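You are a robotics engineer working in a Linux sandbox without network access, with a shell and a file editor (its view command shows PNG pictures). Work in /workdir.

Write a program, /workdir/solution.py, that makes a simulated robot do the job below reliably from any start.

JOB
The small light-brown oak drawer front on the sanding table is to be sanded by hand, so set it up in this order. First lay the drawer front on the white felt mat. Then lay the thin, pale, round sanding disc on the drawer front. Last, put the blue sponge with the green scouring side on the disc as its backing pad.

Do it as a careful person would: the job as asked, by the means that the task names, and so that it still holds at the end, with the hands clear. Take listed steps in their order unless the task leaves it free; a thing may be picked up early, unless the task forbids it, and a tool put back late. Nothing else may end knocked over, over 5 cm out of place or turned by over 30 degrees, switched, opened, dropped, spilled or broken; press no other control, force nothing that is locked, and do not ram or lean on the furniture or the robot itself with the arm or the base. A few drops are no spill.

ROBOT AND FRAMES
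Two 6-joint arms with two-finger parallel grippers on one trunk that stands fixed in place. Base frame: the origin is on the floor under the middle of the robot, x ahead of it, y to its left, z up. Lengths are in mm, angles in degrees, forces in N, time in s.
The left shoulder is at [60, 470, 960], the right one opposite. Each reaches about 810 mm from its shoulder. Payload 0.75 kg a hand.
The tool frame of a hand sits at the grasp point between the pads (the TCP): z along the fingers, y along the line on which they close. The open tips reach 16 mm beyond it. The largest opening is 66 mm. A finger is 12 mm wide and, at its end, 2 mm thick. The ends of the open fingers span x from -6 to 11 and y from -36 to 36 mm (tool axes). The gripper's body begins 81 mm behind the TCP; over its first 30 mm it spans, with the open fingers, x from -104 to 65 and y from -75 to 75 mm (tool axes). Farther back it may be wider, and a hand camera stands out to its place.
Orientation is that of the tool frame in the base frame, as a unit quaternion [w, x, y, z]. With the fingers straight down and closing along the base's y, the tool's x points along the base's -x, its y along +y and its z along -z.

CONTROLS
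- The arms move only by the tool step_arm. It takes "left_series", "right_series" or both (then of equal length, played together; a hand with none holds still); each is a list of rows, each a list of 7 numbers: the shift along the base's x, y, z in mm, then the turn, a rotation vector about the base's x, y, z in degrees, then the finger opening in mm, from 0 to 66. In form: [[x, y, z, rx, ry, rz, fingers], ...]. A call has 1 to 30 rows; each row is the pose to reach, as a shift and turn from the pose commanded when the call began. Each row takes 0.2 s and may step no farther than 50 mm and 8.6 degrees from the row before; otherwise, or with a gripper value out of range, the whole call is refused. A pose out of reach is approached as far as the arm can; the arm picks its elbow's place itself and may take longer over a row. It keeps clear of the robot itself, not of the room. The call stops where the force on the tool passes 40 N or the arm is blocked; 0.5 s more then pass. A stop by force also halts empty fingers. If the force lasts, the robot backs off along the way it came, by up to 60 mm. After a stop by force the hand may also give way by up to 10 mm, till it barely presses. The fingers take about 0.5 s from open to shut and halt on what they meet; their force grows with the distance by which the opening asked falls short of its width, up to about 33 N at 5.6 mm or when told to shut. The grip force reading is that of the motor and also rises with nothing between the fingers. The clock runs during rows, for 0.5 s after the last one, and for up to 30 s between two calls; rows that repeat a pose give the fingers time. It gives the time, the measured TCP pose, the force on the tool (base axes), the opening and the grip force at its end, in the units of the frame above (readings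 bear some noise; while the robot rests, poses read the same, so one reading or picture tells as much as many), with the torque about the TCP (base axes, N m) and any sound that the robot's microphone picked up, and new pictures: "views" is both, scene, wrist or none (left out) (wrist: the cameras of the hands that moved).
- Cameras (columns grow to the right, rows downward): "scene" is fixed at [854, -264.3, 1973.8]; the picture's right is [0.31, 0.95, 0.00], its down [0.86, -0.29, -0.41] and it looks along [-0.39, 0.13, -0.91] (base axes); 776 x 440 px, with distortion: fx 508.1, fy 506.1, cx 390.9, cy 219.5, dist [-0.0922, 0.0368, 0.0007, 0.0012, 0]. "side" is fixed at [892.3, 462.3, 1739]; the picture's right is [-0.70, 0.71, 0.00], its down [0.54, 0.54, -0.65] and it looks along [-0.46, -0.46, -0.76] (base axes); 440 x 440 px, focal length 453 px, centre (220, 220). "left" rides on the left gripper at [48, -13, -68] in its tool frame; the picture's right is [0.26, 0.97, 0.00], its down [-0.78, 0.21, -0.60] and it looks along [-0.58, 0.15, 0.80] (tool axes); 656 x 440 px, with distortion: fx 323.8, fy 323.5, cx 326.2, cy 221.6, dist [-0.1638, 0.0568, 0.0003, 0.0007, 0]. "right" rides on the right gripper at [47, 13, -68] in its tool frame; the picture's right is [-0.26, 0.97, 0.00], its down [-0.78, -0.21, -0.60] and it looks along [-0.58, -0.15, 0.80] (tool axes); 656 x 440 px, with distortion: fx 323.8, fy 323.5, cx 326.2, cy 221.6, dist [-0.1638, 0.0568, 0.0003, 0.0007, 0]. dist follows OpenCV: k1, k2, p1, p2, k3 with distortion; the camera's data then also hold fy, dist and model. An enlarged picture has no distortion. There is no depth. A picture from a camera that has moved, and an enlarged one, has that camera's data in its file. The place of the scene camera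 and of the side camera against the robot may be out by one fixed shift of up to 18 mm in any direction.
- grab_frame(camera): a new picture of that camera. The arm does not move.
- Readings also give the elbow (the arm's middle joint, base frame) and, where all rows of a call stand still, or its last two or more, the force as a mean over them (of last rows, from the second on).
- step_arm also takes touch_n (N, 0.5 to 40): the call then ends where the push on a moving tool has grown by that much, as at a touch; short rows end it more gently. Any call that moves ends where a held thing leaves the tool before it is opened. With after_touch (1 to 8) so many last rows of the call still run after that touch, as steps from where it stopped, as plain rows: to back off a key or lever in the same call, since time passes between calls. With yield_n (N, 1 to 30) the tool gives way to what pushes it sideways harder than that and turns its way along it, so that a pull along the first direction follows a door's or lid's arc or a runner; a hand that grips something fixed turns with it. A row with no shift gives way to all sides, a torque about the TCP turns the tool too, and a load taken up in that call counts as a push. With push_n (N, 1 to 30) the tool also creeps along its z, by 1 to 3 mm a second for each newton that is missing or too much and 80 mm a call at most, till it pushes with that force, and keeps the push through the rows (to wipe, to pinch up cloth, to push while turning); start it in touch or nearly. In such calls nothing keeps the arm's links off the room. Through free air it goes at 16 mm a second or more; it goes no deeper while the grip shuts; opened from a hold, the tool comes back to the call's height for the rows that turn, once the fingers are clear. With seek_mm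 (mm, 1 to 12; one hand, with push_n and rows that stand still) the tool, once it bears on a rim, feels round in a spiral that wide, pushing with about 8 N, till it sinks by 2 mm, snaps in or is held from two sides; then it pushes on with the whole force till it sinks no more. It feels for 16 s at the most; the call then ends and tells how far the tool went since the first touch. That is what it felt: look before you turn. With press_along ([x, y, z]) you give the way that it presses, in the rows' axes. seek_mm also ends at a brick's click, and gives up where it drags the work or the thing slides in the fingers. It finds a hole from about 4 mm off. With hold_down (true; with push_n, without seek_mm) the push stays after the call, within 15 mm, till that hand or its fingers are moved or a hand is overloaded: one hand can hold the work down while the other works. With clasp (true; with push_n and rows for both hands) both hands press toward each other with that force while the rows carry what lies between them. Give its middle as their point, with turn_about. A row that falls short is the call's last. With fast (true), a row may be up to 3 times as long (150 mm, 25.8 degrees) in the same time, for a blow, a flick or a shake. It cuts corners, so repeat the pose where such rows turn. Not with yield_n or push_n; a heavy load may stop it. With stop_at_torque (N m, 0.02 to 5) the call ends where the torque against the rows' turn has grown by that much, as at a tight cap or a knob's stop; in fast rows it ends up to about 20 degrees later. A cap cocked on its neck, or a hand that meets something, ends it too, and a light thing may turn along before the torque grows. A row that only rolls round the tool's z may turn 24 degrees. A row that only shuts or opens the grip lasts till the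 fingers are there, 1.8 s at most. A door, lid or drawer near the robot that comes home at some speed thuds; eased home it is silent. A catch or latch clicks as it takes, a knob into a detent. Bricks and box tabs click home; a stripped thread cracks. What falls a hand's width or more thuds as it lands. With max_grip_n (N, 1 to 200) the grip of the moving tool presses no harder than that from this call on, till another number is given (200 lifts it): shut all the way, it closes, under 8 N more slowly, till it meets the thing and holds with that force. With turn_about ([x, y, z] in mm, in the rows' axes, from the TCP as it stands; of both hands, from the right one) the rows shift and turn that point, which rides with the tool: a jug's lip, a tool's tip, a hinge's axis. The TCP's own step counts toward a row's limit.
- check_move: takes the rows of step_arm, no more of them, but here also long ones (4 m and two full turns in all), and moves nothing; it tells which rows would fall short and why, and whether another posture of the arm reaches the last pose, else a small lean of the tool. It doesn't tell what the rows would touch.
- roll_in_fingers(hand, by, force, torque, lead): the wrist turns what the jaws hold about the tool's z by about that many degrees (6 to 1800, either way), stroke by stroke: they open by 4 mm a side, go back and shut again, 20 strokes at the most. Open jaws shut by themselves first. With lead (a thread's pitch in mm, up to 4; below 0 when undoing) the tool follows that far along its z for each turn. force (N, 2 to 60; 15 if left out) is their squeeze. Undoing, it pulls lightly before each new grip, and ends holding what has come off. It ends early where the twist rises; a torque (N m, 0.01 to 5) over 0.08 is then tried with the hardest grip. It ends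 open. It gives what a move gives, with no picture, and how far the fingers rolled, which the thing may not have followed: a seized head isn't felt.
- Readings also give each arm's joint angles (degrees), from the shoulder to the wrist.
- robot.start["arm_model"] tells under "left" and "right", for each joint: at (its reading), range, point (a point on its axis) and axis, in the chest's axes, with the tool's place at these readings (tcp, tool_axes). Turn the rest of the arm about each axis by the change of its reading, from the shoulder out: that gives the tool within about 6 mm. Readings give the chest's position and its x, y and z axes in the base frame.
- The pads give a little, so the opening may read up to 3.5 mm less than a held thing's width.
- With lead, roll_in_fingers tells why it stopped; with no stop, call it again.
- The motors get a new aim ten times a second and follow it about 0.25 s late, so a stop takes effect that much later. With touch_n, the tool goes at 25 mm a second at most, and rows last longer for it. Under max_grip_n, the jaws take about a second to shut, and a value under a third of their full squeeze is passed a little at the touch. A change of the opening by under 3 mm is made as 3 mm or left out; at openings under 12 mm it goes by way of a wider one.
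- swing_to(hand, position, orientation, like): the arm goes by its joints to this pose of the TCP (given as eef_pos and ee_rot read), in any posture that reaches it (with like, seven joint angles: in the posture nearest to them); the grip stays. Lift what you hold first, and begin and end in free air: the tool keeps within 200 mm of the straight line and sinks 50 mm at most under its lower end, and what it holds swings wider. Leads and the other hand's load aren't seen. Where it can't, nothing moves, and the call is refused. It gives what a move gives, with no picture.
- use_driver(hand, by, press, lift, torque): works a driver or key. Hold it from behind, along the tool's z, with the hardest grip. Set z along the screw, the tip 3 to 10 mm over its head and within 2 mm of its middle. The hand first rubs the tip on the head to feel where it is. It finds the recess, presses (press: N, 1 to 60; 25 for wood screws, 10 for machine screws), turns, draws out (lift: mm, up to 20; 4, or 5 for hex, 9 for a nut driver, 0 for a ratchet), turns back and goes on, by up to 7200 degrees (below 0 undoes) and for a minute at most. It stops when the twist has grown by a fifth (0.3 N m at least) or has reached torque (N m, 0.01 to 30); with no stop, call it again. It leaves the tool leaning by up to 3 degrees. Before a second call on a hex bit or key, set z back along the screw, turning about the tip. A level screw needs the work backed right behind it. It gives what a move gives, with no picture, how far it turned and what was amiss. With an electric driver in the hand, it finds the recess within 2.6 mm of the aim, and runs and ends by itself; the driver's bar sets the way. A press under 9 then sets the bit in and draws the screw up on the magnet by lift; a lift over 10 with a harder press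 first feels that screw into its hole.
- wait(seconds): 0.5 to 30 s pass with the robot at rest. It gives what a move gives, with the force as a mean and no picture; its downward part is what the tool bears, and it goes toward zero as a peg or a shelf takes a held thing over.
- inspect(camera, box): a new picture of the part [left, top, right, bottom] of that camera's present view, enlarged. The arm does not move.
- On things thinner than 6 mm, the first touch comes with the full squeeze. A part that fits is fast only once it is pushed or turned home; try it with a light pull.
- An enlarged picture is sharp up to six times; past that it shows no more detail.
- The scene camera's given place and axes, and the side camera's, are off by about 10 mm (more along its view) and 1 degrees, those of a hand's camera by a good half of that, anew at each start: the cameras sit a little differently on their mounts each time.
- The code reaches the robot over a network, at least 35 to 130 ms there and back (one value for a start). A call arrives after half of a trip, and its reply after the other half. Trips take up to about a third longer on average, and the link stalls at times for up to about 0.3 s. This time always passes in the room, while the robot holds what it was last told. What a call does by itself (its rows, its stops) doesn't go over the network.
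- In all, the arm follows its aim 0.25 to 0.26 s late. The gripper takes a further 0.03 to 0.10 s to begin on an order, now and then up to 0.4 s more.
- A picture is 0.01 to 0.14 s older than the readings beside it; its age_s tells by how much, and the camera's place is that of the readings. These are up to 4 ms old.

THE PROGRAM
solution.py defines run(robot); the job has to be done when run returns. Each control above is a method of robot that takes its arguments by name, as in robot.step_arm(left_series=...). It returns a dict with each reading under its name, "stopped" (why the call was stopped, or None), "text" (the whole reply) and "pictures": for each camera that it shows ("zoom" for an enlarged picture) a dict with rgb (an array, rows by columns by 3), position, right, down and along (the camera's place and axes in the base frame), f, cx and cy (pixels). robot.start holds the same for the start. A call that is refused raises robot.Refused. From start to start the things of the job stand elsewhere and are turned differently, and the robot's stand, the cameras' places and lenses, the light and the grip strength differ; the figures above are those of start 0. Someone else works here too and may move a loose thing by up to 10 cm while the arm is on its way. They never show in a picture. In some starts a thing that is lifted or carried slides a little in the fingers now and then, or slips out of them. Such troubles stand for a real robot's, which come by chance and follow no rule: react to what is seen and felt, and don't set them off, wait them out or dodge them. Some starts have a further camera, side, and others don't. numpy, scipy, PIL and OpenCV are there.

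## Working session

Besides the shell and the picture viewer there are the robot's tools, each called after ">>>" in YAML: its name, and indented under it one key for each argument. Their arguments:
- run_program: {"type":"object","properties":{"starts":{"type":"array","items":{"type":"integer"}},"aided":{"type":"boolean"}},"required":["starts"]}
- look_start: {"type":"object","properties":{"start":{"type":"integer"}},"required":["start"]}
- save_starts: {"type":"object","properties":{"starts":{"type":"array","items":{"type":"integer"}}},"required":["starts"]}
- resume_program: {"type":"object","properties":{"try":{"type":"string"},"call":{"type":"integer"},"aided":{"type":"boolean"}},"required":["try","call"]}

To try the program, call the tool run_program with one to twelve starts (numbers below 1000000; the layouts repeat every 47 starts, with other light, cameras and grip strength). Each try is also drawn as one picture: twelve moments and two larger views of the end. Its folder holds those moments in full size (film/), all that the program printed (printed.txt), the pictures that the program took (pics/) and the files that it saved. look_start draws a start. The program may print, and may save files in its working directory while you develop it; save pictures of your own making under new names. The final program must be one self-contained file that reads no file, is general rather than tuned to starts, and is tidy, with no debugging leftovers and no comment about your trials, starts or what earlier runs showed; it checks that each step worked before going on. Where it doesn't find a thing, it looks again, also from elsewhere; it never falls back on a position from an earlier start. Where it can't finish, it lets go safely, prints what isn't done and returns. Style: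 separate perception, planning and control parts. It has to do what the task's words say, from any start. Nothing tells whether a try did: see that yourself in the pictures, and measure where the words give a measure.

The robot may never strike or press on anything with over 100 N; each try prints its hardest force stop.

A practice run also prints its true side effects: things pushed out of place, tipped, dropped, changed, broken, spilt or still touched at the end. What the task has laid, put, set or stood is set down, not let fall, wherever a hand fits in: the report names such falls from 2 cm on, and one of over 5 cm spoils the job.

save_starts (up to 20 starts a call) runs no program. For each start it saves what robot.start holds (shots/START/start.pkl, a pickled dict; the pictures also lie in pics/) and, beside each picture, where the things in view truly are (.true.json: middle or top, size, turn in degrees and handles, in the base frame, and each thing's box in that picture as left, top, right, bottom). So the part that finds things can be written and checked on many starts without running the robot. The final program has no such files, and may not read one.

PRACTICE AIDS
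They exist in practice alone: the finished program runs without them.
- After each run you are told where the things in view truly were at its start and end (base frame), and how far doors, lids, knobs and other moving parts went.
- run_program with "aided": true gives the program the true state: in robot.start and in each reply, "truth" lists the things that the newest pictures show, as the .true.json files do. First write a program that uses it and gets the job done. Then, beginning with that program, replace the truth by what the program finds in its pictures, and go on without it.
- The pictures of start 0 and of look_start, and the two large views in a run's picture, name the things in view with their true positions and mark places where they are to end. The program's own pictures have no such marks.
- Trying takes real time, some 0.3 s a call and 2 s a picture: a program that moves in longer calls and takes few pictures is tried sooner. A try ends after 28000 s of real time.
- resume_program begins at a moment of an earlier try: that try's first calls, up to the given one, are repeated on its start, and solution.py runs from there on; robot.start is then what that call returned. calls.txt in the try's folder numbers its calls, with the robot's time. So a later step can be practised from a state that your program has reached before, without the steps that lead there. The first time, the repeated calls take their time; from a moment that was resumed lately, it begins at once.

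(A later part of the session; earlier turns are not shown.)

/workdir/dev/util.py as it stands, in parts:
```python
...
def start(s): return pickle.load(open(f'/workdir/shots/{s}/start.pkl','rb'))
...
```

```bash
cd /workdir; cat src/p2.py
```

```text
# ======================================================================================
# Planning
# ======================================================================================

SHOULDERS = {"left": np.array([60.0, 470.0, 960.0]), "right": np.array([60.0, -470.0, 960.0])}
UPPER_ARM, FOREARM, ELBOW_OFFSET = 305.9, 300.0, 11.31
EASY_SPAN = 568                                         # from shoulder to wrist
TIP = np.array([5.0, 0.0, 15.5])                        # between the fingertips, from the TCP
WRIST = np.array([0.0, 0.0, -200.0]) - TIP              # the wrist, from the fingertips
TOOL_ON_WRIST = np.array([[0.0, 0.0, 1.0], [0.0, 1.0, 0.0], [-1.0, 0.0, 0.0]])
JOINT_RANGE = np.array([(-120, 120), (-60, 64), (36, 164), (-165, 165), (-100, 120), (-165, 165)])

BACK_OF_TABLE, BACK_HEIGHT = 245, 21        # other work lies beyond this line
TRAVEL_HEIGHT = 130
CARRY_GAP = 12
SPONGE_GAP = 32                             # its far end droops
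WIDE_OPEN = 66
FRONT_BITES, DISC_BITE = (45, 35), 22       # how far the fingers reach over each
RAKE_OPENING = 40
CORNER_CHORD = 50                           # across the sponge's corner, where the fingers meet it


class Setback(Exception):
    """A step didn't go as planned; the hand backs off and the table is looked at anew."""


def leaning(heading, lean):
    """Tool axes: fingers down, leaning toward the heading, closing across it."""
    return yawed(heading) @ turn([0, -lean, 0]) @ np.diag([-1.0, 1.0, -1.0])


def sideways(side, heading, dip=0.0):
    """Tool axes: fingers toward the heading, one above the other, the camera on the upper side."""
    return leaning(heading, 90 - dip) @ yawed(90 if side == "left" else -90)


def ahead_of(frame):
    """The level direction in which a hand points or, with its fingers straight down, its camera looks."""
    return yawed(bearing(frame.axes[:, 2] - 0.1 * frame.axes[:, 0] * frame.axes[2, 2] ** 8))[:, 0]


def lift_of_tips(lean):
    """Height of the middle of the fingers' ends when their lower corner touches."""
    return 5 * np.sin(np.radians(lean))


@dataclass(frozen=True)
class Arm:
    """The kinematics of an arm whose shoulder is at a given place."""
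    side: str
    shoulder: np.ndarray

    @property
    def signs(self):
        mirror = 1 if self.side == "right" else -1
        return np.array([mirror, 1, 1, mirror, 1, mirror])

    def postures(self, frame):
        """Joint angles for a hand's frame, with the wrist upright and flipped; at most stretched."""
        wrist = frame.point(WRIST) - self.shoulder
        span = np.clip(norm(wrist), 20, UPPER_ARM + FOREARM - 1)
        rise = np.degrees(np.arctan2(wrist[2], norm(wrist[:2])))
        upper, fore = (np.degrees(np.arccos((a * a + span * span - b * b) / (2 * a * span)))
                       for a, b in ((UPPER_ARM, FOREARM), (FOREARM, UPPER_ARM)))
        forearm = yawed(bearing(wrist)) @ turn([0, fore - rise, 0])
        roll, bend, spin = Rotation.from_matrix(forearm.T @ frame.axes @ TOOL_ON_WRIST.T).as_euler("XYX", degrees=True)
        arm = [bearing(wrist), 90 - ELBOW_OFFSET - rise - upper, ELBOW_OFFSET + upper + fore]
        return wrapped(np.array([arm + [roll, bend, spin], arm + [roll + 180, -bend, spin + 180]])) * self.signs

    def posture_near(self, frame, joints):
        changes = wrapped(self.postures(frame) - joints)
        return joints + changes[np.argmin(abs(changes).sum(axis=1))]

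    def frame_at(self, joints):
        waist, shoulder, elbow, *wrist = joints * self.signs
        upper = yawed(waist) @ turn([0, shoulder + ELBOW_OFFSET - 90, 0])
        forearm = yawed(waist) @ turn([0, shoulder + elbow - 90, 0])
        axes = forearm @ Rotation.from_euler("XYX", wrist, degrees=True).as_matrix() @ TOOL_ON_WRIST
        return Frame(self.shoulder + UPPER_ARM * upper[:, 0] + FOREARM * forearm[:, 0] - axes @ WRIST, axes)

    def above(self, frame, height):
        """A frame raised to a height, and drawn toward the shoulder where the arm would be stretched."""
        frame = frame.at_height(max(height, frame.place[2]))
        wrist = frame.point(WRIST) - self.shoulder
        excess = norm(wrist[:2]) - np.sqrt(EASY_SPAN ** 2 - wrist[2] ** 2)
        return frame.shifted(-max(excess, 0) * yawed(bearing(wrist))[:, 0])

    def strain(self, frames, flipped=False):
        """How awkward the worst of some frames is for the arm; infinite if one is out of reach."""
        joints = np.array([self.postures(frame)[int(flipped)] for frame in frames])
        if np.any((joints < JOINT_RANGE[:, 0]) | (joints > JOINT_RANGE[:, 1])):
            return np.inf
        elbow, bend = joints[:, 2], abs(joints[:, 4])
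        return (np.maximum([(60 - elbow) / 12, (elbow - 148) / 8, (25 - bend) / 12], 0) ** 2).sum(axis=0).max()


def ground_height(points, things):
    """Height of what lies under points: the table with its ledge and apron, or a thing."""
    x = points[..., 0]
    height = np.select([x > BACK_OF_TABLE, x > -4, x > -24, x > -140], [BACK_HEIGHT, 0, -26, -98], -87.0)
    for thing in things:
        height = np.where(thing.gap(points) < 4, np.maximum(height, thing.top), height)
    return height


def clearance(frames, opening, things):
    """Least height over the ground of the hand's parts, other than the fingers' ends."""
    fingers = [(x, opening / 2 + y, z) for x, y, z in
               ((-30, 12, -55), (11, 25, -55), (-10, 25, -55), (-43, 26, -88), (13, 26, -88))]
    rail = list(product((-43, -15, 10), (0, 25, 50, 77), (-91, -118)))
    others = [(53, 22, -74), (53, 22, -95), (-120, 27, -115), (-120, 27, -160), (30, 35, -215), (-40, 35, -215)]
    parts = np.array(fingers + rail + others)
    points = np.array([frame.point(np.vstack([parts, parts * [1, -1, 1]])) for frame in frames])
    return (points[..., 2] - ground_height(points, things)).min()


def room_below(frame, held, others):
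    """How far a hand can come down before it, or the thin thing that it holds, meets the ground."""
    edge = held.outline()[0]
    return max(0, min((edge[:, 2] - ground_height(edge, others)).min(), clearance([frame], 2, others) - 3))


def crowding(stages, others):
    """By how much a sliding thing comes nearer to the others than it should, or than it already is."""
    limits = [min(8, stages[0].gap_to(other) - 1) for other in others]
    return max(0, *(limit - stage.gap_to(other) for limit, other in zip(limits, others) for stage in stages))


def others_than(world, *names):
    return [thing for thing in world.values() if thing.name not in names]


def best_of(options, purpose):
    """The plan with the least cost among (cost, plan) pairs."""
    cost, plan = min(options, key=lambda option: option[0], default=(np.inf, None))
    if not np.isfinite(cost):
        raise Setback(f"no way to {purpose}")
    return plan


def lookout(frame, thing):
    """A hand's frame drawn back till its camera has a thing and the table round it in view."""
    ahead = ahead_of(frame)
    return frame.shifted(min(0, (thing.place - frame.place) @ ahead - 50) * ahead)


def stand_off(grip, bite):
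    """Where a sideways hand stands before it goes in, and after it has come out."""
    return grip.shifted(-(bite + 18) * ahead_of(grip))


def can_take_by_faces(arm, grip, bite, others):
    """Whether the lower finger has room beside the table's edge, and the arm reaches."""
    frames = [grip, stand_off(grip, bite)]
    return (grip.place[0] < -11 and all(other.gap(grip.place) > 10 for other in others)
            and np.isfinite(arm.strain(frames, flipped=True)) and clearance(frames, 40, others) > 0)


def steps_done(world, slack):
    """How many of the job's steps hold, counted in their order; slack is how far aside the disc may lie."""
    front, disc, sponge = (world[name] for name in STACK[1:])
    held = [np.all(abs((front.place - front_goal(world).place)[:2]) < [35, 22]),
            np.all(abs(front.local(disc.place)[:2]) < [110, slack]),
            norm((sponge.place - disc.place)[:2]) < 20]
    return int(np.cumprod(held).sum())


# ---- the drawer front ----

def front_goal(world):
    """On the mat's middle, lengthwise, as far as the table's edge and its back allow."""
    mat = world["mat"]
    place = [np.clip(mat.place[0], 45, BACK_OF_TABLE - 150), mat.place[1], mat.top - MAT_GIVE]
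    return Thing(np.array(place), np.eye(3), "front")


def facing_inward(front):
    return replace(front, axes=yawed(wrapped(front.yaw, 180)))


def front_grip(front, bite):
    """The right hand's frame with a finger on each face of the front's near end."""
    front = facing_inward(front)
    place = front.point([bite - front.size[0] / 2, 0, (front.size[2] - RIM_HEIGHT) / 2])
    return Frame(place, sideways("right", front.yaw))


def front_bite(arm, world):
    """How far the fingers can reach over the front's overhanging end; None if it can't be taken as it lies."""
    front = facing_inward(world["front"])
    on_mat = front.gap_to(world["mat"]) < 0
    if abs(front.yaw) > (45 if on_mat else 20):
        return None
    return next((bite for bite in FRONT_BITES[:1 + on_mat]
                 if can_take_by_faces(arm, front_grip(front, bite), bite, others_than(world, "front"))), None)


def plan_front_drag(arm, world):
    """A pinch on a long rim, and the stages in which it drags the front till one end overhangs."""
    front, others = world["front"], others_than(world, "front")
    beside_mat = np.array([66, world["mat"].outline()[0][:, 1].min() - front.size[1] / 2 - 35, front.place[2]])
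    shares = np.linspace(0, 1, 13)
    options = []
    for yaw in (wrapped(front.yaw), wrapped(front.yaw + 180)):
        ways = ([Thing(front.place + s * (beside_mat - front.place) - [0, bulge * np.sin(np.pi * s), 0],
                       yawed(yaw * (1 - s)), "front") for s in shares] for bulge in range(0, 121, 15))
        stages = next((way for way in ways if not crowding(way, others)), None)
        if stages is None:
            continue
        for rim, along, lean in product((-1, 1), (0, -35, 35, -70, -105), (0, 12, 24, 36)):
            place = [along, rim * (front.size[1] - RIM_WIDTH) / 2, front.size[2] - RIM_HEIGHT + lift_of_tips(lean)]
            pinch = Frame(stages[0].point(place), leaning(yaw, lean))
            frames = [pinch.carried(stages[0], stage) for stage in stages[::3]]
            overhang = max(0, 10 - min(frame.place[0] for frame in frames))
            cost = arm.strain(frames) + abs(yaw) / 30 + abs(along) / 50 + lean / 20 + overhang / 10
            options.append((cost, (pinch, stages)))
    return best_of(options, "drag the drawer front")


def plan_front_carry(arm, world, front, grip):
    """The hand's frame that lays the front, held as it is, on the mat, turned no more than the arm needs."""
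    frames = [(yaw, grip.carried(front, replace(front_goal(world), axes=yawed(yaw)))) for yaw in range(-20, 41, 5)]
    return best_of([(arm.strain([frame], flipped=True) + abs(yaw) / 8, frame) for yaw, frame in frames],
                   "lay the drawer front on the mat")


# ---- the disc ----

def disc_grip(disc):
    """The left hand's frame with a finger on each face of the disc's near edge."""
    return Frame(disc.place + [DISC_BITE - disc.size[0] / 2, 0, disc.size[2] / 2], sideways("left", 0))


def sweep_frames(places, heading, lean):
    """The hand's frames with the fingertips on the table at each of some places."""
    return [Frame(place, leaning(heading, lean)).at_height(lift_of_tips(lean)) for place in places]


def sweep_cost(arm, frames, opening, others):
    """The strain of a sweep; infinite unless the arm reaches, the tips land free and the hand stays clear."""
    strain = arm.strain(frames)
    tips = frames[0].point([[0, side * (opening / 2 + 6), 0] for side in (-1, 1)])
    free = (np.isfinite(strain) and ground_height(tips, others).max() <= 0
            and clearance(frames + frames[0].way_to(frames[1], 30), opening, others) > 4)
    return strain if free else np.inf


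def disc_rakes(arm, disc, others):
    """Pulls, by two fingers behind it, that leave the disc partly over the table's edge; with their costs."""
    touching = np.sqrt((disc.size[0] / 2) ** 2 - (RAKE_OPENING / 2) ** 2) + 5
    for aside in range(-120, 121, 15):
        goal = replace(disc, place=np.array([19, disc.place[1] + aside, 0]))
        grip, back = disc_grip(goal), yawed(bearing(disc.place - goal.place))[:, 0]
        brush = crowding([disc] + disc.way_to(goal, 25), others)
        if brush > 25 or not can_take_by_faces(arm, grip, DISC_BITE, others):
            continue
        cost = arm.strain([stand_off(grip, DISC_BITE)], flipped=True) + abs(aside) / 60 + brush
        for lean in range(15, 46, 5):
            places = [disc.place + (touching + 10) * back, goal.place + touching * back]
            frames = sweep_frames(places, bearing(back), lean)
            yield cost + sweep_cost(arm, frames, RAKE_OPENING, others) + lean / 20, (frames, RAKE_OPENING)


def disc_nudges(arm, disc, others):
    """Short slanting pushes, by the shut fingers, that bring the disc nearer; with their costs."""
    outward, radius = bearing(disc.place - arm.shoulder), disc.size[0] / 2
    for slant, length in product(range(-70, 71, 10), (45, 25)):
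        back = yawed(outward / 2 + slant)[:, 0]
        goal = disc.shifted(-length * back)
        brush = crowding([disc] + disc.way_to(goal, 25), others)
        if brush > 25 or goal.place[0] < 19:
            continue
        cost = abs(slant) / 10 + (45 - length) / 8 + brush
        for heading, lean in product((outward, outward / 2), range(15, 46, 5)):
            frames = sweep_frames([disc.place + (radius + 16) * back, goal.place + (radius + 3) * back], heading, lean)
            yield cost + sweep_cost(arm, frames, 0, others) + lean / 20, (frames, 0)


def plan_disc_pull(arm, world):
    """A sweep and the fingers' opening for it: a rake or, where the fingers can't get behind the disc, a nudge."""
    disc, others = world["disc"], others_than(world, "disc")
    nudges = [(cost + 6, plan) for cost, plan in disc_nudges(arm, disc, others)]
    return best_of([*disc_rakes(arm, disc, others), *nudges], "pull the disc to the table's edge")


def plan_disc_push(arm, world):
    """A push, by the shut fingers, that brings in a disc that leans on the front's side or hangs over it."""
    disc, front = world["disc"], facing_inward(world["front"])
    along, across, _ = front.local(disc.place)
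    side = np.sign(across)
    flank = max((side * front.local(world[name].outline()[0])[:, 1]).max() for name in ("mat", "front"))
    places = [front.point([along, side * y, 0]) for y in (abs(across) + disc.size[0] / 2 + 25, flank + 6)]
    sweeps = [(lean / 15 + inward / 90, sweep_frames(places, -side * inward, lean))
              for inward, lean in product(range(0, 91, 15), range(15, 46, 5))]
    return best_of([(cost + sweep_cost(arm, frames, 0, others_than(world, "disc")), frames) for cost, frames in sweeps],
                   "push the disc onto the drawer front")


def disc_hover(offset, place, front, heading, dip):
    """The hand's frame that holds the disc, given by its offset in the hand, just clear of the front."""
    axes = sideways("left", heading, dip)
    height = front.top + CARRY_GAP + SIZES["disc"][0] / 2 * np.sin(np.radians(dip))
    return Frame(np.r_[place[:2], height] - axes @ offset, axes)


def disc_release(frame, front):
    """Where the opened hand has lowered the disc's near edge, and begins to draw out from under it."""
    return frame.shifted(-14 * ahead_of(frame)).at_height(front.top + 13)


def plan_disc_carry(arm, world, grip):
    """The hand's way with the disc, till its far edge hovers over the front. The hand stays low, and it
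    turns before it dips, so that the wrist is never straight."""
    disc, front = world["disc"], facing_inward(world["front"])
    offset, others = grip.local(disc.place), others_than(world, "disc")
    lifted = disc_hover(offset, disc.place + [12, 0, 0], front, 0, 0)
    options = []
    for back, heading, dip, early in product((0, 20, 40, 60), range(-70, -29, 10), (24, 32, 40), (6, 15)):
        goal = front.point([-back, 0, 0])
        turned = disc_hover(offset, goal + [-22, 60, 0], front, 0.8 * heading, early)
        hover = disc_hover(offset, goal, front, heading, dip)
        way = [lifted] + lifted.way_to(turned, 40, 8) + turned.way_to(hover, 15)
        if clearance(way, 2, others) > 5 and clearance([disc_release(hover, front)], 16, others) > 1:
            cost = 2 * arm.strain(way, flipped=True) + back / 8 + dip / 6 + early / 9 + abs(heading + 55) / 30
            options.append((cost, ((lifted, turned, hover), goal)))
    return best_of(options, "lay the disc on the drawer front")


# ---- the sponge ----

def corner_grip(sponge, corner, lean):
    """The hand's frame across a corner of the sponge, whose sides are too far apart for the fingers."""
    outward = np.r_[corner, 0] / np.sqrt(2)
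    place = np.r_[corner, 0] * (sponge.size + 2) / 2 - (CORNER_CHORD / 2 - 5) * outward + (4 + lean / 4) * UP
    return Frame(sponge.point(place), leaning(bearing(sponge.axes @ -outward), lean))


def plan_sponge_grips(arm, world):
    """The corner and lean at which the sponge is taken, and the hand's frame that sets it on the disc."""
    sponge, disc, others = world["sponge"], world["disc"], others_than(world, "sponge")

    def cost_of(frame):
        frames = [frame, frame.at_height(disc.top + sponge.size[2] + 8)]
        return arm.strain(frames) if clearance(frames, WIDE_OPEN, others) > 5 else np.inf

    outward = bearing(disc.place - arm.shoulder)
    options = []
    for corner in product((-1, 1), repeat=2):
        turned = wrapped(bearing(ahead_of(corner_grip(sponge, corner, 0))) - bearing(sponge.place - arm.shoulder))
        for lean in range(20, 56, 5):
            grip = corner_grip(sponge, corner, lean)
            tips = grip.point([[0, side * (WIDE_OPEN / 2 + 3), 0] for side in (-1, 1)])
            blocked = ground_height(tips, others).max() > grip.place[2] - 3
            taking = cost_of(grip) + abs(lean - 25) / 15 + (turned / 70) ** 2 + 8 * blocked
            for more, aside, short in product((0, 10), (0, -15, 15), (4, 12)) if np.isfinite(taking) else ():
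                yaw = sponge.yaw + outward + aside - bearing(ahead_of(grip))
                goal = Thing(disc.place + disc.size[2] * UP - short * yawed(outward)[:, 0], yawed(yaw), "sponge")
                setting = corner_grip(goal, corner, lean + more)
                options.append((taking + cost_of(setting) - more / 10 + abs(aside) / 30 + short / 3,
                                (corner, lean, setting)))
    return best_of(options, "put the sponge on the disc")


def plan_sponge_way(world, grip, setting):
    """The hand's frames with the sponge: just over the table, rising only before the stack."""
    sponge, others = world["sponge"], others_than(world, "sponge")
    high = setting.shifted(SPONGE_GAP * UP)
    frames = [grip] + grip.way_to(setting, 15, 8)
    near = [min(sponge.carried(grip, frame).gap_to(other) for other in others) < 35 for frame in frames]
    rise_at = frames[max(near.index(True) - 1, 0)]
    low = grip.place[2] + SPONGE_GAP
    return [grip.at_height(low), rise_at.at_height(low), rise_at.at_height(max(high.place[2], low)), high]
```

```bash
cd /workdir; cat src/p3.py | head -420
```

```text
# ======================================================================================
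# Control
# ======================================================================================

# By how many degrees each joint's command leads it, against friction and weight, as its angle falls and rises.
EMPTY_LEADS = np.array([[-0.14, -2.1, -0.8, -0.2, -0.3, -0.12], [0.14, -0.5, 0.15, 0.2, 0.15, 0.12]])
LONGEST_LEAD = 6
JOINT_STEP = 9      # degrees a row that a joint keeps up with

# How large a hand's errors tend to be: joint readings, shoulder's place, camera's place and turn on the hand.
ERROR_SPREADS = np.repeat([1.5, 15, 0.8, 1], [6, 3, 3, 3])

# From where along the table, and in which directions, a hand looks for a missing thing.
SEARCH_POSTS = {"left": ((200, 0), (400, 0), (150, -35)), "right": ((-250, 0), (-100, 0), (-150, 35))}


class Calibration:
    """Where a hand and its camera truly are, fitted to all that camera's looks at the table."""

    def __init__(self, side, mount, table_origin):
        self.side, self.rough_mount, self.table_origin = side, mount, table_origin
        self.forget()

    def forget(self):
        self.mount, self.errors, self.looks = self.rough_mount, np.zeros(len(ERROR_SPREADS)), []

    def arm(self, errors):
        return Arm(self.side, SHOULDERS[self.side] - self.table_origin() + errors[6:9])

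    def camera_holder(self, readings, errors):
        hand = self.arm(errors).frame_at(readings + errors[:6])
        return Frame(hand.point(errors[9:12]), hand.axes @ turn(errors[12:]))

    def expected(self, view, readings):
        """A view with the camera where it should be at these joint readings."""
        holder = self.camera_holder(readings, self.errors)
        return replace(view, axes=holder.axes @ self.mount.axes, position=holder.point(self.mount.place))

    def add(self, view, readings):
        """Take in a view that has been fitted to the table, and fit the errors anew."""
        axes = view.axes @ self.mount.axes.T
        self.looks.append((readings, Frame(view.position - axes @ self.mount.place, axes)))

        def misses(errors):
            terms = [errors / ERROR_SPREADS]
            for angles, seen in self.looks[-16:]:
                model = self.camera_holder(angles, errors)
                terms += [(model.place - seen.place) / 0.6, turn_of(seen.axes.T @ model.axes) / 0.2]
            return np.concatenate(terms)

        self.errors = least_squares(misses, self.errors, loss="soft_l1", f_scale=2, x_scale=ERROR_SPREADS, ftol=1e-3).x


class Hand:
    """One arm: moves it against its joints' friction, and keeps track of it with its camera."""

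    def __init__(self, robot, side, table_origin):
        self.robot, self.side = robot, side
        self.motors = Arm(side, SHOULDERS[side])
        self.note(robot.start)
        self.command, self.asked_opening = self.read, WIDE_OPEN
        self.leads = EMPTY_LEADS.copy()
        self.view = View.of(robot.start["pictures"][side])
        mount = Frame(self.read.local(self.view.position), self.read.axes.T @ self.view.axes)
        self.calibration = Calibration(side, mount, table_origin)

    @property
    def arm(self):
        return self.calibration.arm(self.calibration.errors)

    @property
    def joints(self):
        return self.readings + self.calibration.errors[:6]

    @property
    def frame(self):
        return self.arm.frame_at(self.joints)

    @property
    def holding(self):
        return self.opening > 0.4 and self.grip_force > 4

    def note(self, reply):
        w, *xyz = reply[self.side + "_ee_rot"]
        axes = Rotation.from_quat([*xyz, w]).as_matrix()
        self.read = Frame(reply[self.side + "_eef_pos"] + axes @ TIP, axes)
        self.readings = self.motors.posture_near(self.read, np.delete(reply[self.side + "_joint angles"], 2))
        self.opening, self.grip_force = reply[self.side + "_opening"], reply[self.side + "_grasp_force"]

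    def command_for(self, joints):
        """The frame to ask of the motors for true joint angles."""
        return self.motors.frame_at(joints - self.calibration.errors[:6])

    def learn_leads(self, directions, moved):
        """A joint that has moved shows the lead that it needs; one that has stuck needs more than it has."""
        lead = self.motors.posture_near(self.command, self.readings) - self.readings
        if abs(lead).max() > LONGEST_LEAD:      # held back by more than friction
            return
        for leads, sign in zip(self.leads, (-1, 1)):
            further = lead + 0.5 * np.clip(lead - leads, -0.6, 0.6)
            leads[:] = np.where(directions == sign, np.where(sign * moved < 0.12, further, lead), leads)
            leads[:] = sign * np.maximum(sign * leads, sign * lead)

    def accept(self, reply, command):
        """Take in a move's reply; a setback if the move was stopped, unless by a shift in a grip that still holds."""
        self.note(reply)
        self.command = self.read if reply["stopped"] else command
        if not reply["stopped"]:
            return
        if "left the tool" not in reply["stopped"]:
            raise Setback(f"the {self.side} hand {reply['stopped'].split(';')[0]}")
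        self.note(self.robot.wait(seconds=0.5))
        if not self.holding:
            raise Setback(f"the {self.side} hand has lost its hold")

    def send(self, commands, finger_step=WIDE_OPEN):
        """Play commands as rows, with more rows where a step would be too long."""
        for _ in range(12):
            frames = [self.command]
            for command in commands:
                frames += frames[-1].way_to(command, 44, 8)
            batch, commands = frames[1:31], frames[31:]
            rows = [[*(frame.point(-TIP) - self.command.point(-TIP)), *turn_of(frame.axes @ self.command.axes.T),
                     min(self.asked_opening, self.opening + count * finger_step)]
                    for count, frame in enumerate(batch, 1)]
            reply = self.robot.step_arm(**{self.side + "_series": np.array(rows).tolist()})
            self.accept(reply, batch[-1])
            if reply["stopped"]:
                commands = batch[np.argmin([norm(frame.place - self.read.place) for frame in batch]):] + commands
            if not commands:
                return
        raise Setback(f"the {self.side} hand keeps being stopped")

    def follow(self, frames, step=20, start=None):
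        """Go through frames. With start, the hand is taken to bear on something while aimed there."""
        way = [start or self.frame]
        for frame in frames:
            way += way[-1].way_to(frame, step)
        before = self.joints
        joints = self.arm.posture_near(way[0], before)
        anchor, pushes, commands = joints, np.zeros(6), []
        for frame in way[1:]:
            last, joints = joints, self.arm.posture_near(frame, joints)
            pushes = np.clip((joints - anchor) / 0.1, -1, 1)
            anchor = joints - 0.1 * pushes
            lead = (self.leads[0] * (1 - pushes) + self.leads[1] * (1 + pushes)) / 2
            steps = np.linspace(last, joints, 2 + int(abs(joints - last).max() / JOINT_STEP))[1:]
            commands += [self.command_for(angles + lead) for angles in steps]
        self.send(commands)
        if start is None:
            self.learn_leads(np.trunc(pushes), self.joints - before)

    def approach(self, frame, tolerance=3.0, step=20):
        """Go to a frame in free air and make up for what is missing. Gives the distance left."""
        for _ in range(6):
            self.follow([frame], step)
            missed = norm(self.frame.place - frame.place)
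            if missed < tolerance and norm(turn_of(self.frame.axes @ frame.axes.T)) < 2:
                break
        return missed

    def reach(self, frame, tolerance=3.0, step=20):
        """Like approach, with a setback if the hand stays well short."""
        if self.approach(frame, tolerance, step) > tolerance + 6:
            raise Setback(f"the {self.side} hand doesn't get to its aim")

    def lower(self, height):
        """Come straight down till the hand, or what it holds, rests."""
        with suppress(Setback):
            self.follow([self.frame.at_height(height)], 4, start=self.frame)

    def sweep(self, start, end, depth):
        """Set the fingertips down, aimed at a depth under the table's top, draw them along it and lift them off."""
        press = -depth * UP
        self.follow([self.arm.above(start, 38)])
        self.reach(start.shifted(10 * UP))
        self.leads = np.clip(self.leads, EMPTY_LEADS - 0.6, EMPTY_LEADS + 0.6)      # more would lift the tips off
        self.follow([start.shifted(press)], 5, start=self.frame)
        self.follow([end.shifted(press)], 10, start=start.shifted(press))
        self.follow([end.shifted(4 * yawed(bearing(start.place - end.place))[:, 0] + 25 * UP)], 10)

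    def set_fingers(self, opening):
        self.asked_opening = opening
        self.send([self.command] * 3)

    def ease_fingers(self, opening, finger_step=WIDE_OPEN):
        """Set the fingers with the arm aimed where it stands, so that it neither presses nor springs away."""
        self.leads, self.asked_opening = EMPTY_LEADS.copy(), opening
        rows = 3 + int(abs(opening - self.opening) / finger_step)
        self.send([self.command_for(self.joints + self.leads.mean(axis=0))] * rows, finger_step)

    def withdraw(self, opening, frame, finger_step=WIDE_OPEN):
        """Let go and come away to a frame, also if the hand is stopped on the way."""
        for _ in range(3):
            with suppress(Setback):
                self.ease_fingers(opening, finger_step)
                self.follow([frame], 10)
                return

    def swing(self, joints):
        target = self.command_for(joints + self.leads.mean(axis=0))
        *xyz, w = Rotation.from_matrix(target.axes).as_quat().tolist()
        self.accept(self.robot.swing_to(hand=self.side, position=target.point(-TIP).tolist(), orientation=[w, *xyz],
                                        like=np.insert(joints, 2, 0).tolist()), target)

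    def travel(self, frame, flipped=False):
        """Rise, then swing to well over a frame; in two halves if the whole swing is too wide."""
        if self.frame.place[2] < TRAVEL_HEIGHT - 15:
            self.follow([self.arm.above(self.frame, TRAVEL_HEIGHT)], 30)
        self.leads = EMPTY_LEADS.copy()
        joints = self.arm.postures(self.arm.above(frame, TRAVEL_HEIGHT))[int(flipped)]
        try:
            self.swing(joints)
        except self.robot.Refused:
            self.swing((self.joints + joints) / 2)
            self.swing(joints)

    def park(self):
        """Go back to the shoulder, clear of the table and of the scene camera's view of it."""
        rest = Frame(self.arm.shoulder + [220, 0, 150], leaning(0, 0))
        if norm(self.frame.place - rest.place) > 40:
            self.travel(rest)

    def take_picture(self):
        self.view = replace(self.view, picture=self.robot.grab_frame(camera=self.side)["pictures"][self.side])

    def find_bearings(self, world):
        """Fit the newest picture to the table, and learn from it if it is sure. Tells whether it was."""
        self.view = self.calibration.expected(self.view, self.readings)
        view = register_hand_camera(self.view, 4 if self.calibration.looks else 15, world.values())
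        if view:
            self.calibration.add(view, self.readings)
            self.view = view
        return view is not None

    def look(self, world):
        self.take_picture()
        return self.find_bearings(world)

    def calibrate(self, world, y):
        """Unless it is known, find the camera on the hand, then the hand over the table, near a place along it."""
        for aside in (0, -70, 70):
            if self.calibration.looks:
                return
            self.travel(Frame(np.array([40, y + aside, TRAVEL_HEIGHT]), leaning(0, 5)))
            self.set_fingers(WIDE_OPEN)
            self.take_picture()
            mount = self.calibration.rough_mount
            view = locate_camera_on_hand(View(self.view.picture, mount.axes, mount.place + TIP), self.opening)
            if view is not None:
                self.calibration.mount = Frame(view.position - TIP, view.axes)
                self.find_bearings(world)
        if not self.calibration.looks:
            raise Setback(f"the {self.side} hand's camera can't find its bearings")

    def sees_in_place(self, world, name):
        self.look(world)
        seen, _, firmness = fit_outline(self.view, world[name])
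        return firmness > 3 and seen.stray_from(world[name]) < 6

    def search(self, world, name):
        """Look for a thing from several places over this hand's half of the table; None if it isn't seen."""
        for y, heading in SEARCH_POSTS[self.side]:
            self.calibrate(world, y)
            self.travel(Frame(np.array([-50, y, 190]), leaning(heading, 0)))
            thing = find_thing(self.view, name, list(world.values())) if self.look(world) else None
            if thing:
                return thing
        return None


class Overhead:
    """The scene camera."""

    def __init__(self, robot):
        self.robot = robot
        self.nominal = View.of(robot.start["pictures"]["scene"])
        self.view = None

    def table_origin(self):
        """Where the table frame lies in the base frame, as well as this camera's place is known."""
        return self.nominal.position - self.view.position if self.view else ROUGH_ORIGIN

    def refresh(self):
        picture = self.robot.grab_frame(camera="scene")["pictures"]["scene"]
        self.view = replace(self.view, picture=picture) if self.view else register_scene_camera(picture)
        if self.view is None:
            raise Setback("the scene camera doesn't make out the table")

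    def enlarge(self, thing):
        """A new, sharper view of the place round a thing."""
        limits = np.array(self.view.picture["rgb"].shape[1::-1])
        points, normals = thing.outline()
        pixels = self.view.project(np.vstack([points + 30 * normals + height * UP for height in (0, thing.size[2])]))
        corners = np.clip([pixels.min(axis=0), pixels.max(axis=0)], [[0, 0], [20, 20]], [limits - 20, limits])
        zoom = View.of(self.robot.inspect(camera="scene", box=corners.astype(int).ravel().tolist())["pictures"]["zoom"])
        return replace(self.view, picture=zoom.picture, axes=self.view.axes @ self.nominal.axes.T @ zoom.axes)

    def confirm(self, expected, wide=False):
        """Where a thing is that should be near a place, even if partly hidden; None if it isn't seen there."""
        view = self.enlarge(expected)
        starts = [expected] + (slid_guesses(expected) if wide else [])
        thing, share, firmness = max((fit_outline(view, start) for start in starts), key=lambda fit: fit[1])
        return thing if share > 0.35 and firmness > 3 else None

    def find(self, name, others):
        return find_thing(self.view, name, others, self.enlarge)


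# ======================================================================================
# The job
# ======================================================================================

STEPS = ("the drawer front on the mat", "the disc on the drawer front", "the sponge on the disc")
MOST_ROUNDS, MOST_SETBACKS = 24, 10


class Job:
    """The three steps. Each goes by the latest look at the table, and the next look checks it."""

    def __init__(self, robot):
        self.robot = robot
        self.overhead = Overhead(robot)
        self.left, self.right = (Hand(robot, side, self.overhead.table_origin) for side in ("left", "right"))
        self.world = {}
        self.disc_slack = 20

    # ---- seeing ----

    def survey(self):
        """The things that the scene camera shows."""
        self.overhead.refresh()
        found = {}
        for name in ("front", "mat", "disc", "sponge"):
            thing = self.overhead.find(name, list(found.values())) or self.recall(name, found.get("front"))
            if thing:
                found[name] = thing
            if thing and name == "mat" and "front" in found and thing.gap(found["front"].place) < 0:
                raised = at_rest(found["front"], [thing])
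                found["front"] = self.overhead.confirm(raised) or raised
        return found

    def recall(self, name, front):
        """A thing that shows only in part, near where it was last seen. A mat under the front doesn't show at all."""
        last = self.world.get(name)
        if last is None or (name == "mat" and front and front.gap(last.place) < 0):
            return last
        return self.overhead.confirm(last, wide=True)

    def search(self, name, found):
        """Look for a thing with each hand's camera in turn."""
        for hand in (self.right, self.left) if name in ("mat", "front") else (self.left, self.right):
            thing = hand.search(found, name)
            hand.park()
            if thing:
                return thing
        raise Setback(f"can't find the {name}")

    def look_over_table(self):
        """Find all things: from above with the arms out of the way, a second time, then with the hands' cameras."""
        self.left.park()
        self.right.park()
        found = self.survey()
        if len(found) < len(STACK):
            found = self.survey()
        for name in STACK:
            if name not in found:
                found[name] = self.search(name, found)
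        self.world = found

    def check_in_place(self, hand, name, tolerance=5):
        """A setback unless the scene camera or the hand's camera shows a thing where it was."""
        seen = self.overhead.confirm(self.world[name])
        if not (seen and seen.stray_from(self.world[name]) < tolerance or hand.sees_in_place(self.world, name)):
            raise Setback(f"the {name} isn't where it was")

    def sight_held(self, hand, thing, grip):
        """Where a thing is that the hand took with a grip; it may have slid in the fingers since."""
        expected = thing.carried(grip, hand.frame)
        return self.overhead.confirm(expected, wide=True) or expected

    def watch(self, name, held):
        """Keep track of the thing on which the held one is to go. Gives how far it has moved."""
        known = self.world[name]
        thing = self.overhead.confirm(known)
        if thing is None:
            self.overhead.refresh()
            thing = self.overhead.find(name, others_than(self.world, name, held.name) + [held]) or known
        if norm(thing.place - known.place) > 6:
            self.world[name] = thing
        return self.world[name].place - known.place

    # ---- moves that the steps share ----

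    def close_in(self, hand, name, aim, height):
        """Come down over the frame that aim gives for a thing, and make sure that the thing is still there."""
        hand.travel(lookout(aim, self.world[name]))
        hand.look(self.world)
        hand.reach(hand.arm.above(aim, height), 5)
        hand.look(self.world)
        self.check_in_place(hand, name)

    def take_by_faces(self, hand, name, grip, bite, opening, aside):
        """Put a finger on each face of a thing that overhangs the table's edge, after a look from aside."""
        outside, beside = stand_off(grip, bite), grip.shifted(aside)
        hand.set_fingers(opening)
        hand.travel(beside, flipped=True)
        sure = hand.look(self.world)
        hand.reach(beside.at_height(85), 6)
        if not (hand.look(self.world) or sure):
            raise Setback(f"the {hand.side} hand's camera doesn't see the table")
        hand.follow([outside.at_height(85)])
        hand.reach(outside)
        self.check_in_place(hand, name)
        hand.reach(grip, 2.5, 12)
        hand.set_fingers(0)

    # ---- the drawer front ----
```

```bash
cd /workdir; sed -n 1295,1465p solution.py
```

```text
    # ---- the drawer front ----

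    def lay_front(self):
        """The front is too wide for the fingers, so one end has to overhang the table before it is carried."""
        self.right.calibrate(self.world, self.world["front"].place[1])
        bite = front_bite(self.right.arm, self.world)
        if bite:
            self.carry_front(bite)
        else:
            self.drag_front()

    def drag_front(self):
        """Drag the front by its rim till it lies beside the mat with one end over the table's edge."""
        hand, front = self.right, self.world["front"]
        pinch, stages = plan_front_drag(hand.arm, self.world)
        hand.set_fingers(42)
        self.close_in(hand, "front", pinch, front.top + 45)
        hand.reach(pinch.shifted(12 * UP))
        try:
            hand.lower(pinch.place[2] - 2)
            hand.ease_fingers(0)
            if abs(hand.opening - RIM_WIDTH) > 5:
                raise Setback("the fingers missed the drawer front's rim")
            self.check_in_place(hand, "front", 12)
            hand.follow([pinch.carried(stages[0], stage).shifted(2 * UP) for stage in stages[1:]], 10, start=pinch)
        finally:
            hand.withdraw(42, hand.frame.shifted(40 * UP))

    def carry_front(self, bite):
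        """Take the front by its overhanging end, carry it low over the mat and set it down."""
        hand, front = self.right, facing_inward(self.world["front"])
        grip = front_grip(front, bite)
        lift = (CARRY_GAP + 4) * UP
        try:
            self.take_by_faces(hand, "front", grip.shifted(-2 * UP), bite, 48, [50, -165, 0])
            if not 12 < hand.opening < 19.3:
                raise Setback("the fingers haven't got the drawer front alone")
            self.check_in_place(hand, "front", 12)
            hand.approach(grip.carried(front, front.at_height(front_goal(self.world).place[2])).shifted(lift), 4, 6)
            for _ in range(12):
                self.watch("mat", front.carried(grip, hand.frame))
                way = hand.frame.way_to(plan_front_carry(hand.arm, self.world, front, grip).shifted(lift), 70, 20)
                hand.follow(way[:1], 18)
                if len(way) == 1:
                    break
            for _ in range(3):
                front, grip = self.sight_held(hand, front, grip), hand.frame
                hover = plan_front_carry(hand.arm, self.world, front, grip).shifted(lift)
                hand.approach(hover, 4, 10)
                if norm(hover.place - grip.place) < 10:
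                    break
        finally:
            if hand.holding:
                held = front.carried(grip, hand.frame)
                hand.lower(hand.frame.place[2] + (at_rest(held, [self.world["mat"]]).place - held.place)[2] - 3)
            hand.withdraw(48, stand_off(hand.frame, bite + 8))

    # ---- the disc ----

    def lay_disc(self):
        """The disc is too thin to be pinched off the table, so it too has to overhang before it is carried."""
        disc, front = self.world["disc"], facing_inward(self.world["front"])
        askew = disc.gap_to(front) < -6
        hand = self.right if askew and front.local(disc.place)[1] < 0 else self.left
        hand.calibrate(self.world, disc.place[1])
        if askew:
            self.push_disc(hand)
        elif can_take_by_faces(hand.arm, disc_grip(disc), DISC_BITE, others_than(self.world, "disc")):
            self.carry_disc()
        else:
            self.pull_disc()

    def pull_disc(self):
        """Bring the disc toward the table's edge, and partly over it."""
        hand = self.left
        (start, end), opening = plan_disc_pull(hand.arm, self.world)
        self.close_in(hand, "disc", lookout(start, self.world["disc"]), 60)
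        hand.set_fingers(opening)
        hand.sweep(start, end, 7)

    def push_disc(self, hand):
        """Push in a disc that lies askew on the front. After each push, a little more offset is accepted."""
        self.disc_slack = min(self.disc_slack + 10, 55)
        start, end = plan_disc_push(hand.arm, self.world)
        self.close_in(hand, "disc", start, 75)
        hand.set_fingers(0)
        hand.sweep(start, end, 2)

    def carry_disc(self):
        """Take the disc by its faces, set its far edge on the front and draw the finger out from under it."""
        hand, disc = self.left, self.world["disc"]
        grip = disc_grip(disc)
        (lifted, turned, hover), goal = plan_disc_carry(hand.arm, self.world, grip)
        try:
            self.take_by_faces(hand, "disc", grip, DISC_BITE, 30, [0, 40, 0])
            if not 0.4 < hand.opening < 5:
                raise Setback("the fingers missed the disc")
            hand.approach(lifted, 4, 10)
            hand.follow([turned, hover], 20)
            hand.reach(hover)
            seen = self.sight_held(hand, disc, grip)
            goal = goal + self.watch("front", seen)
            ahead = ahead_of(hand.frame)
            target = hand.frame.shifted(goal - seen.place + 6 * ahead).at_height(hover.place[2])
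            hand.approach(target, 2.5)
            hand.lower(target.place[2] - CARRY_GAP)
            hand.ease_fingers(16)
            lowered = disc_release(target, self.world["front"])
            hand.follow([lowered, lowered.shifted(-32 * ahead)], 5)
        finally:
            if hand.holding:
                held = disc.carried(grip, hand.frame)
                hand.lower(hand.frame.place[2] - room_below(hand.frame, held, others_than(self.world, "disc")))
            hand.withdraw(30, stand_off(hand.frame, DISC_BITE))

    # ---- the sponge ----

    def put_sponge(self):
        """Take the sponge by a corner and set it on the disc, the same side up."""
        hand, sponge = self.left, self.world["sponge"]
        hand.calibrate(self.world, sponge.place[1])
        corner, lean, setting = plan_sponge_grips(hand.arm, self.world)
        grip = corner_grip(sponge, corner, lean)
        hand.set_fingers(WIDE_OPEN)
        self.close_in(hand, "sponge", grip, sponge.top + 30)
        hand.reach(grip.at_height(sponge.top + 10))
        try:
            hand.reach(grip, 3, 7)
            hand.set_fingers(12)
            if not hand.holding:
                raise Setback("the fingers missed the sponge")
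            *low, high, hover = plan_sponge_way(self.world, grip, setting)
            for frame in low:
                hand.approach(frame, 6, 18)
            self.check_in_place(hand, "disc")
            for frame in (high, hover):
                hand.approach(frame, 5, 18)
            slid = self.sight_held(hand, sponge, grip).place - sponge.carried(grip, hand.frame).place
            hand.approach(hover.shifted(-slid * (norm(slid) > 16)))
        finally:
            if hand.holding:
                rest = at_rest(sponge.carried(grip, hand.frame), self.world.values())
                hand.lower(rest.place[2] + (grip.place - sponge.place)[2] - 1)
            hand.withdraw(WIDE_OPEN, hand.frame.shifted(45 * UP - 12 * ahead_of(hand.frame)), 4)

    # ---- the whole ----

    def work(self):
        """Look, work on the first step that doesn't hold, and look again. Gives how many steps hold."""
        steps = (self.lay_front, self.lay_disc, self.put_sponge)
        done = setbacks = 0
        for rounds_left in reversed(range(MOST_ROUNDS)):
            try:
                self.look_over_table()
                done = steps_done(self.world, self.disc_slack)
                if done == len(steps) or rounds_left == 0 or setbacks >= MOST_SETBACKS:
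                    break
                steps[done]()
            except (Setback, self.robot.Refused) as setback:
                print("Setback:", setback)
                setbacks += 1
                if setbacks > MOST_SETBACKS:
                    break
                for hand in (self.left, self.right):
                    hand.calibration.forget()
        return done


def run(robot):
    done = Job(robot).work()
    print("Done." if done == len(STEPS) else "Not done: " + "; ".join(STEPS[done:]) + ".")
```

```bash
cd /workdir; python -c "
from PIL import Image
import glob
fs=['runs/040_start9400/pics/%03d_zoom.png'%i for i in (69,72,77,79,82,84)]+['runs/040_start9400/film/04_60s.png','runs/040_start9400/film/05_77s.png','runs/040_start9400/pics/094_scene.png']
W=Image.new('RGB',(3*520,3*330))
for i,f in enumerate(fs):
    im=Image.open(f).convert('RGB'); im.thumbnail((520,330)); W.paste(im,((i%3)*520,(i//3)*330))
W.save('/tmp/m9400.png')
print(Image.open(fs[-2]).size)
"; cat dev/stub_solution.py
```

```text
(640, 400)
import sys; sys.path.insert(0,'/workdir/dev')
from harness import run
```

View /tmp/m9400.png

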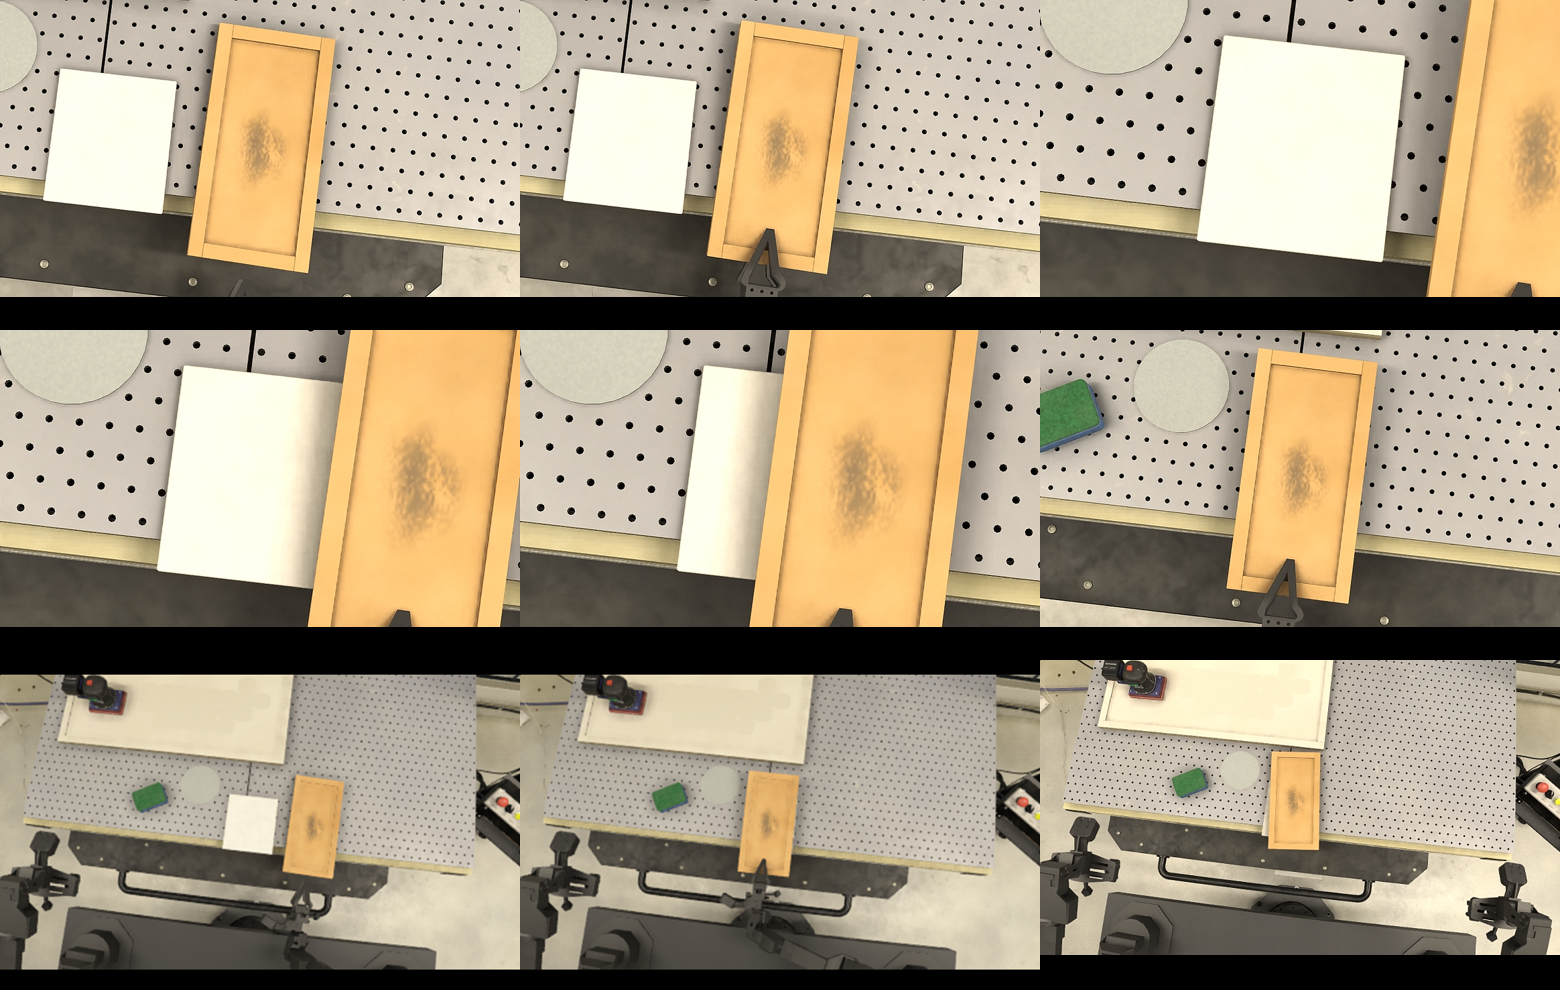

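```bash
cd /workdir; cat dev/harness.py; cat > solution.py <<'E'
def run(robot):
    print(robot.start["text"])
    for t in robot.start.get("truth", []) or []:
        print({k: t[k] for k in t if k in ("name", "middle", "turn")})
E
```

```text
import sys; sys.path[:0]=['/workdir/src','/workdir/dev']
import work, numpy as np, pickle, traceback, functools
from work import *
np.set_printoptions(precision=1,suppress=True,linewidth=200)
def dbg(*a): print(*a,file=open('dbg.txt','a'))
class Rob:
    def __init__(s,r): s.r=r; s.start=r.start; s.Refused=r.Refused; s.truth={}; s.n=0; s.t=0; s.org=None; s.see(r.start); s.calls=[]
    def see(s,r):
        s.t=r.get('t',s.t)
        for t in r.get('truth') or []:
            for k,n in (('front','oak'),('mat','mat'),('disc','disc'),('sponge','sponge')):
                if n in t['name']: s.truth[k]=t
        if s.org is None and 'mat' in s.truth: m=s.truth['mat']['centre']; s.org=np.array([m[0]-61.5,m[1]+22,920.])
    def __getattr__(s,k):
        f=getattr(s.r,k)
        def g(**kw):
            s.n+=1; r=f(**kw); s.see(r); s.last=r; s.calls.append((s.n,k,kw,{a:b for a,b in r.items() if a!='pictures'})); return r
        return g
    def true(s,k):
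        t=s.truth.get(k)
        if not t: return ''
        return f"true {np.array(t['centre'][:2])-s.org[:2]} z{np.array(t.get('foot_top_z') or [t.get('top_z')])-920} yaw {t.get('yaw')} tilt {t.get('tilt')}"
R=None; LOOKS=[]; MOVES=[]
def th(t): return 'None' if t is None else f'{t.name} {t.place} yaw {t.yaw:.1f}'
def wrap(cls,name,after,before=None):
    f=getattr(cls,name)
    @functools.wraps(f)
    def g(*a,**k):
        n=R.n
        if before: before(*a,**k)
        r=f(*a,**k)
        if after: after(r,n,*a,**k)
        return r
    setattr(cls,name,g)
def st(h):
    F=np.round(R.last.get(h.side+'_ft_force',[0]*3)).astype(int)
    return f'#{R.n} t{R.t} {h.side[0]} tip {h.frame.place} op {h.opening} gf {R.last.get(h.side+"_grasp_force")} F {F} q {h.joints.round().astype(int)}'
depth=[0]
def hooks():
    def rb(*a,**k): depth[0]+=1
    f0=Hand.approach
    def reach(h,frame,*a,**k):
        n=R.n; depth[0]+=1
        try: return f0(h,frame,*a,**k)
        finally: depth[0]-=1; dbg('  reach',R.n-n,'err',h.frame.place-frame.place,st(h))
    Hand.approach=reach
    def fa(r,n,h,frames,step=20,start=None):
        MOVES.append((h.side,R.n,depth[0],start is not None,h.frame.place-frames[-1].place,h.joints.copy(),h.motors.posture_near(h.command,h.readings)-h.readings))
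        if not depth[0]: dbg('  follow','C' if start else ' ','err',h.frame.place-frames[-1].place,st(h))
    wrap(Hand,'follow',fa)
    wrap(Hand,'set_fingers',lambda r,n,h,*a,**k:dbg('  fingers',a,st(h)))
    wrap(Hand,'travel',lambda r,n,h,*a,**k:dbg('  travel',st(h),R.last.get('stopped') or ''))
    wrap(Hand,'ease_fingers',lambda r,n,h,*a,**k:dbg('  let_go',a,st(h)))
    def fb(h,w): fb.f=h.frame
    wrap(Hand,'find_bearings',lambda r,n,h,*a,**k:dbg(f'  look #{R.n}',r,'jump',h.frame.place-fb.f.place,turn_of(fb.f.axes.T@h.frame.axes),'res',h.view.position-h.calibration.expected(h.view,h.readings).position,'q0',h.calibration.errors[:6]),fb)
    f1=work.register_hand_camera
    def reg(prior,sp,lm):
        lm=list(lm); LOOKS.append((R.n,prior,lm,dict(R.truth),sp)); return f1(prior,sp,lm)
    work.register_hand_camera=reg
    f2=work.fit_outline
    def fit(v,t):
        r=f2(v,t); fit.last=r; return r
    work.fit_outline=fit
    wrap(Hand,'sees_in_place',lambda r,n,h,w,k:dbg('  sight',r,th(fit.last[0]),f'{fit.last[1]:.2f} {fit.last[2]:.1f}',R.true(k)))
    wrap(Overhead,'confirm',lambda r,n,o,e,**k:dbg(f'  confirm #{R.n}',th(r),'exp',e.place,f'{fit.last[1]:.2f} {fit.last[2]:.1f}',R.true(e.name)))
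    def sv(r,n,*a):
        dbg(f'SURVEY #{n}-{R.n} t{R.t}')
        for k in SIZES: dbg('   ',th(r.get(k)),R.true(k))
    wrap(Job,'survey',sv)
    for k in ('drag_front','carry_front','pull_disc','carry_disc','put_sponge','push_disc','search'):
        if hasattr(Job,k): wrap(Job,k,None,lambda *a,k=k,**kw:(setattr(R,'step',k),dbg('STEP',k,f'#{R.n} t{R.t}')))
    work.print=lambda *a:(dbg('PRINT',f'#{R.n}',*a),print(*[str(x)[:110] for x in a]))
def run(robot):
    global R
    R=Rob(robot); R.step=None; hooks()
    import faults; faults.install(R,dbg)
    try: work.run(R)
    except Exception: dbg(traceback.format_exc()); raise
    finally: pickle.dump(dict(looks=LOOKS,moves=MOVES,calls=R.calls,org=R.org),open('log.pkl','wb'))
```

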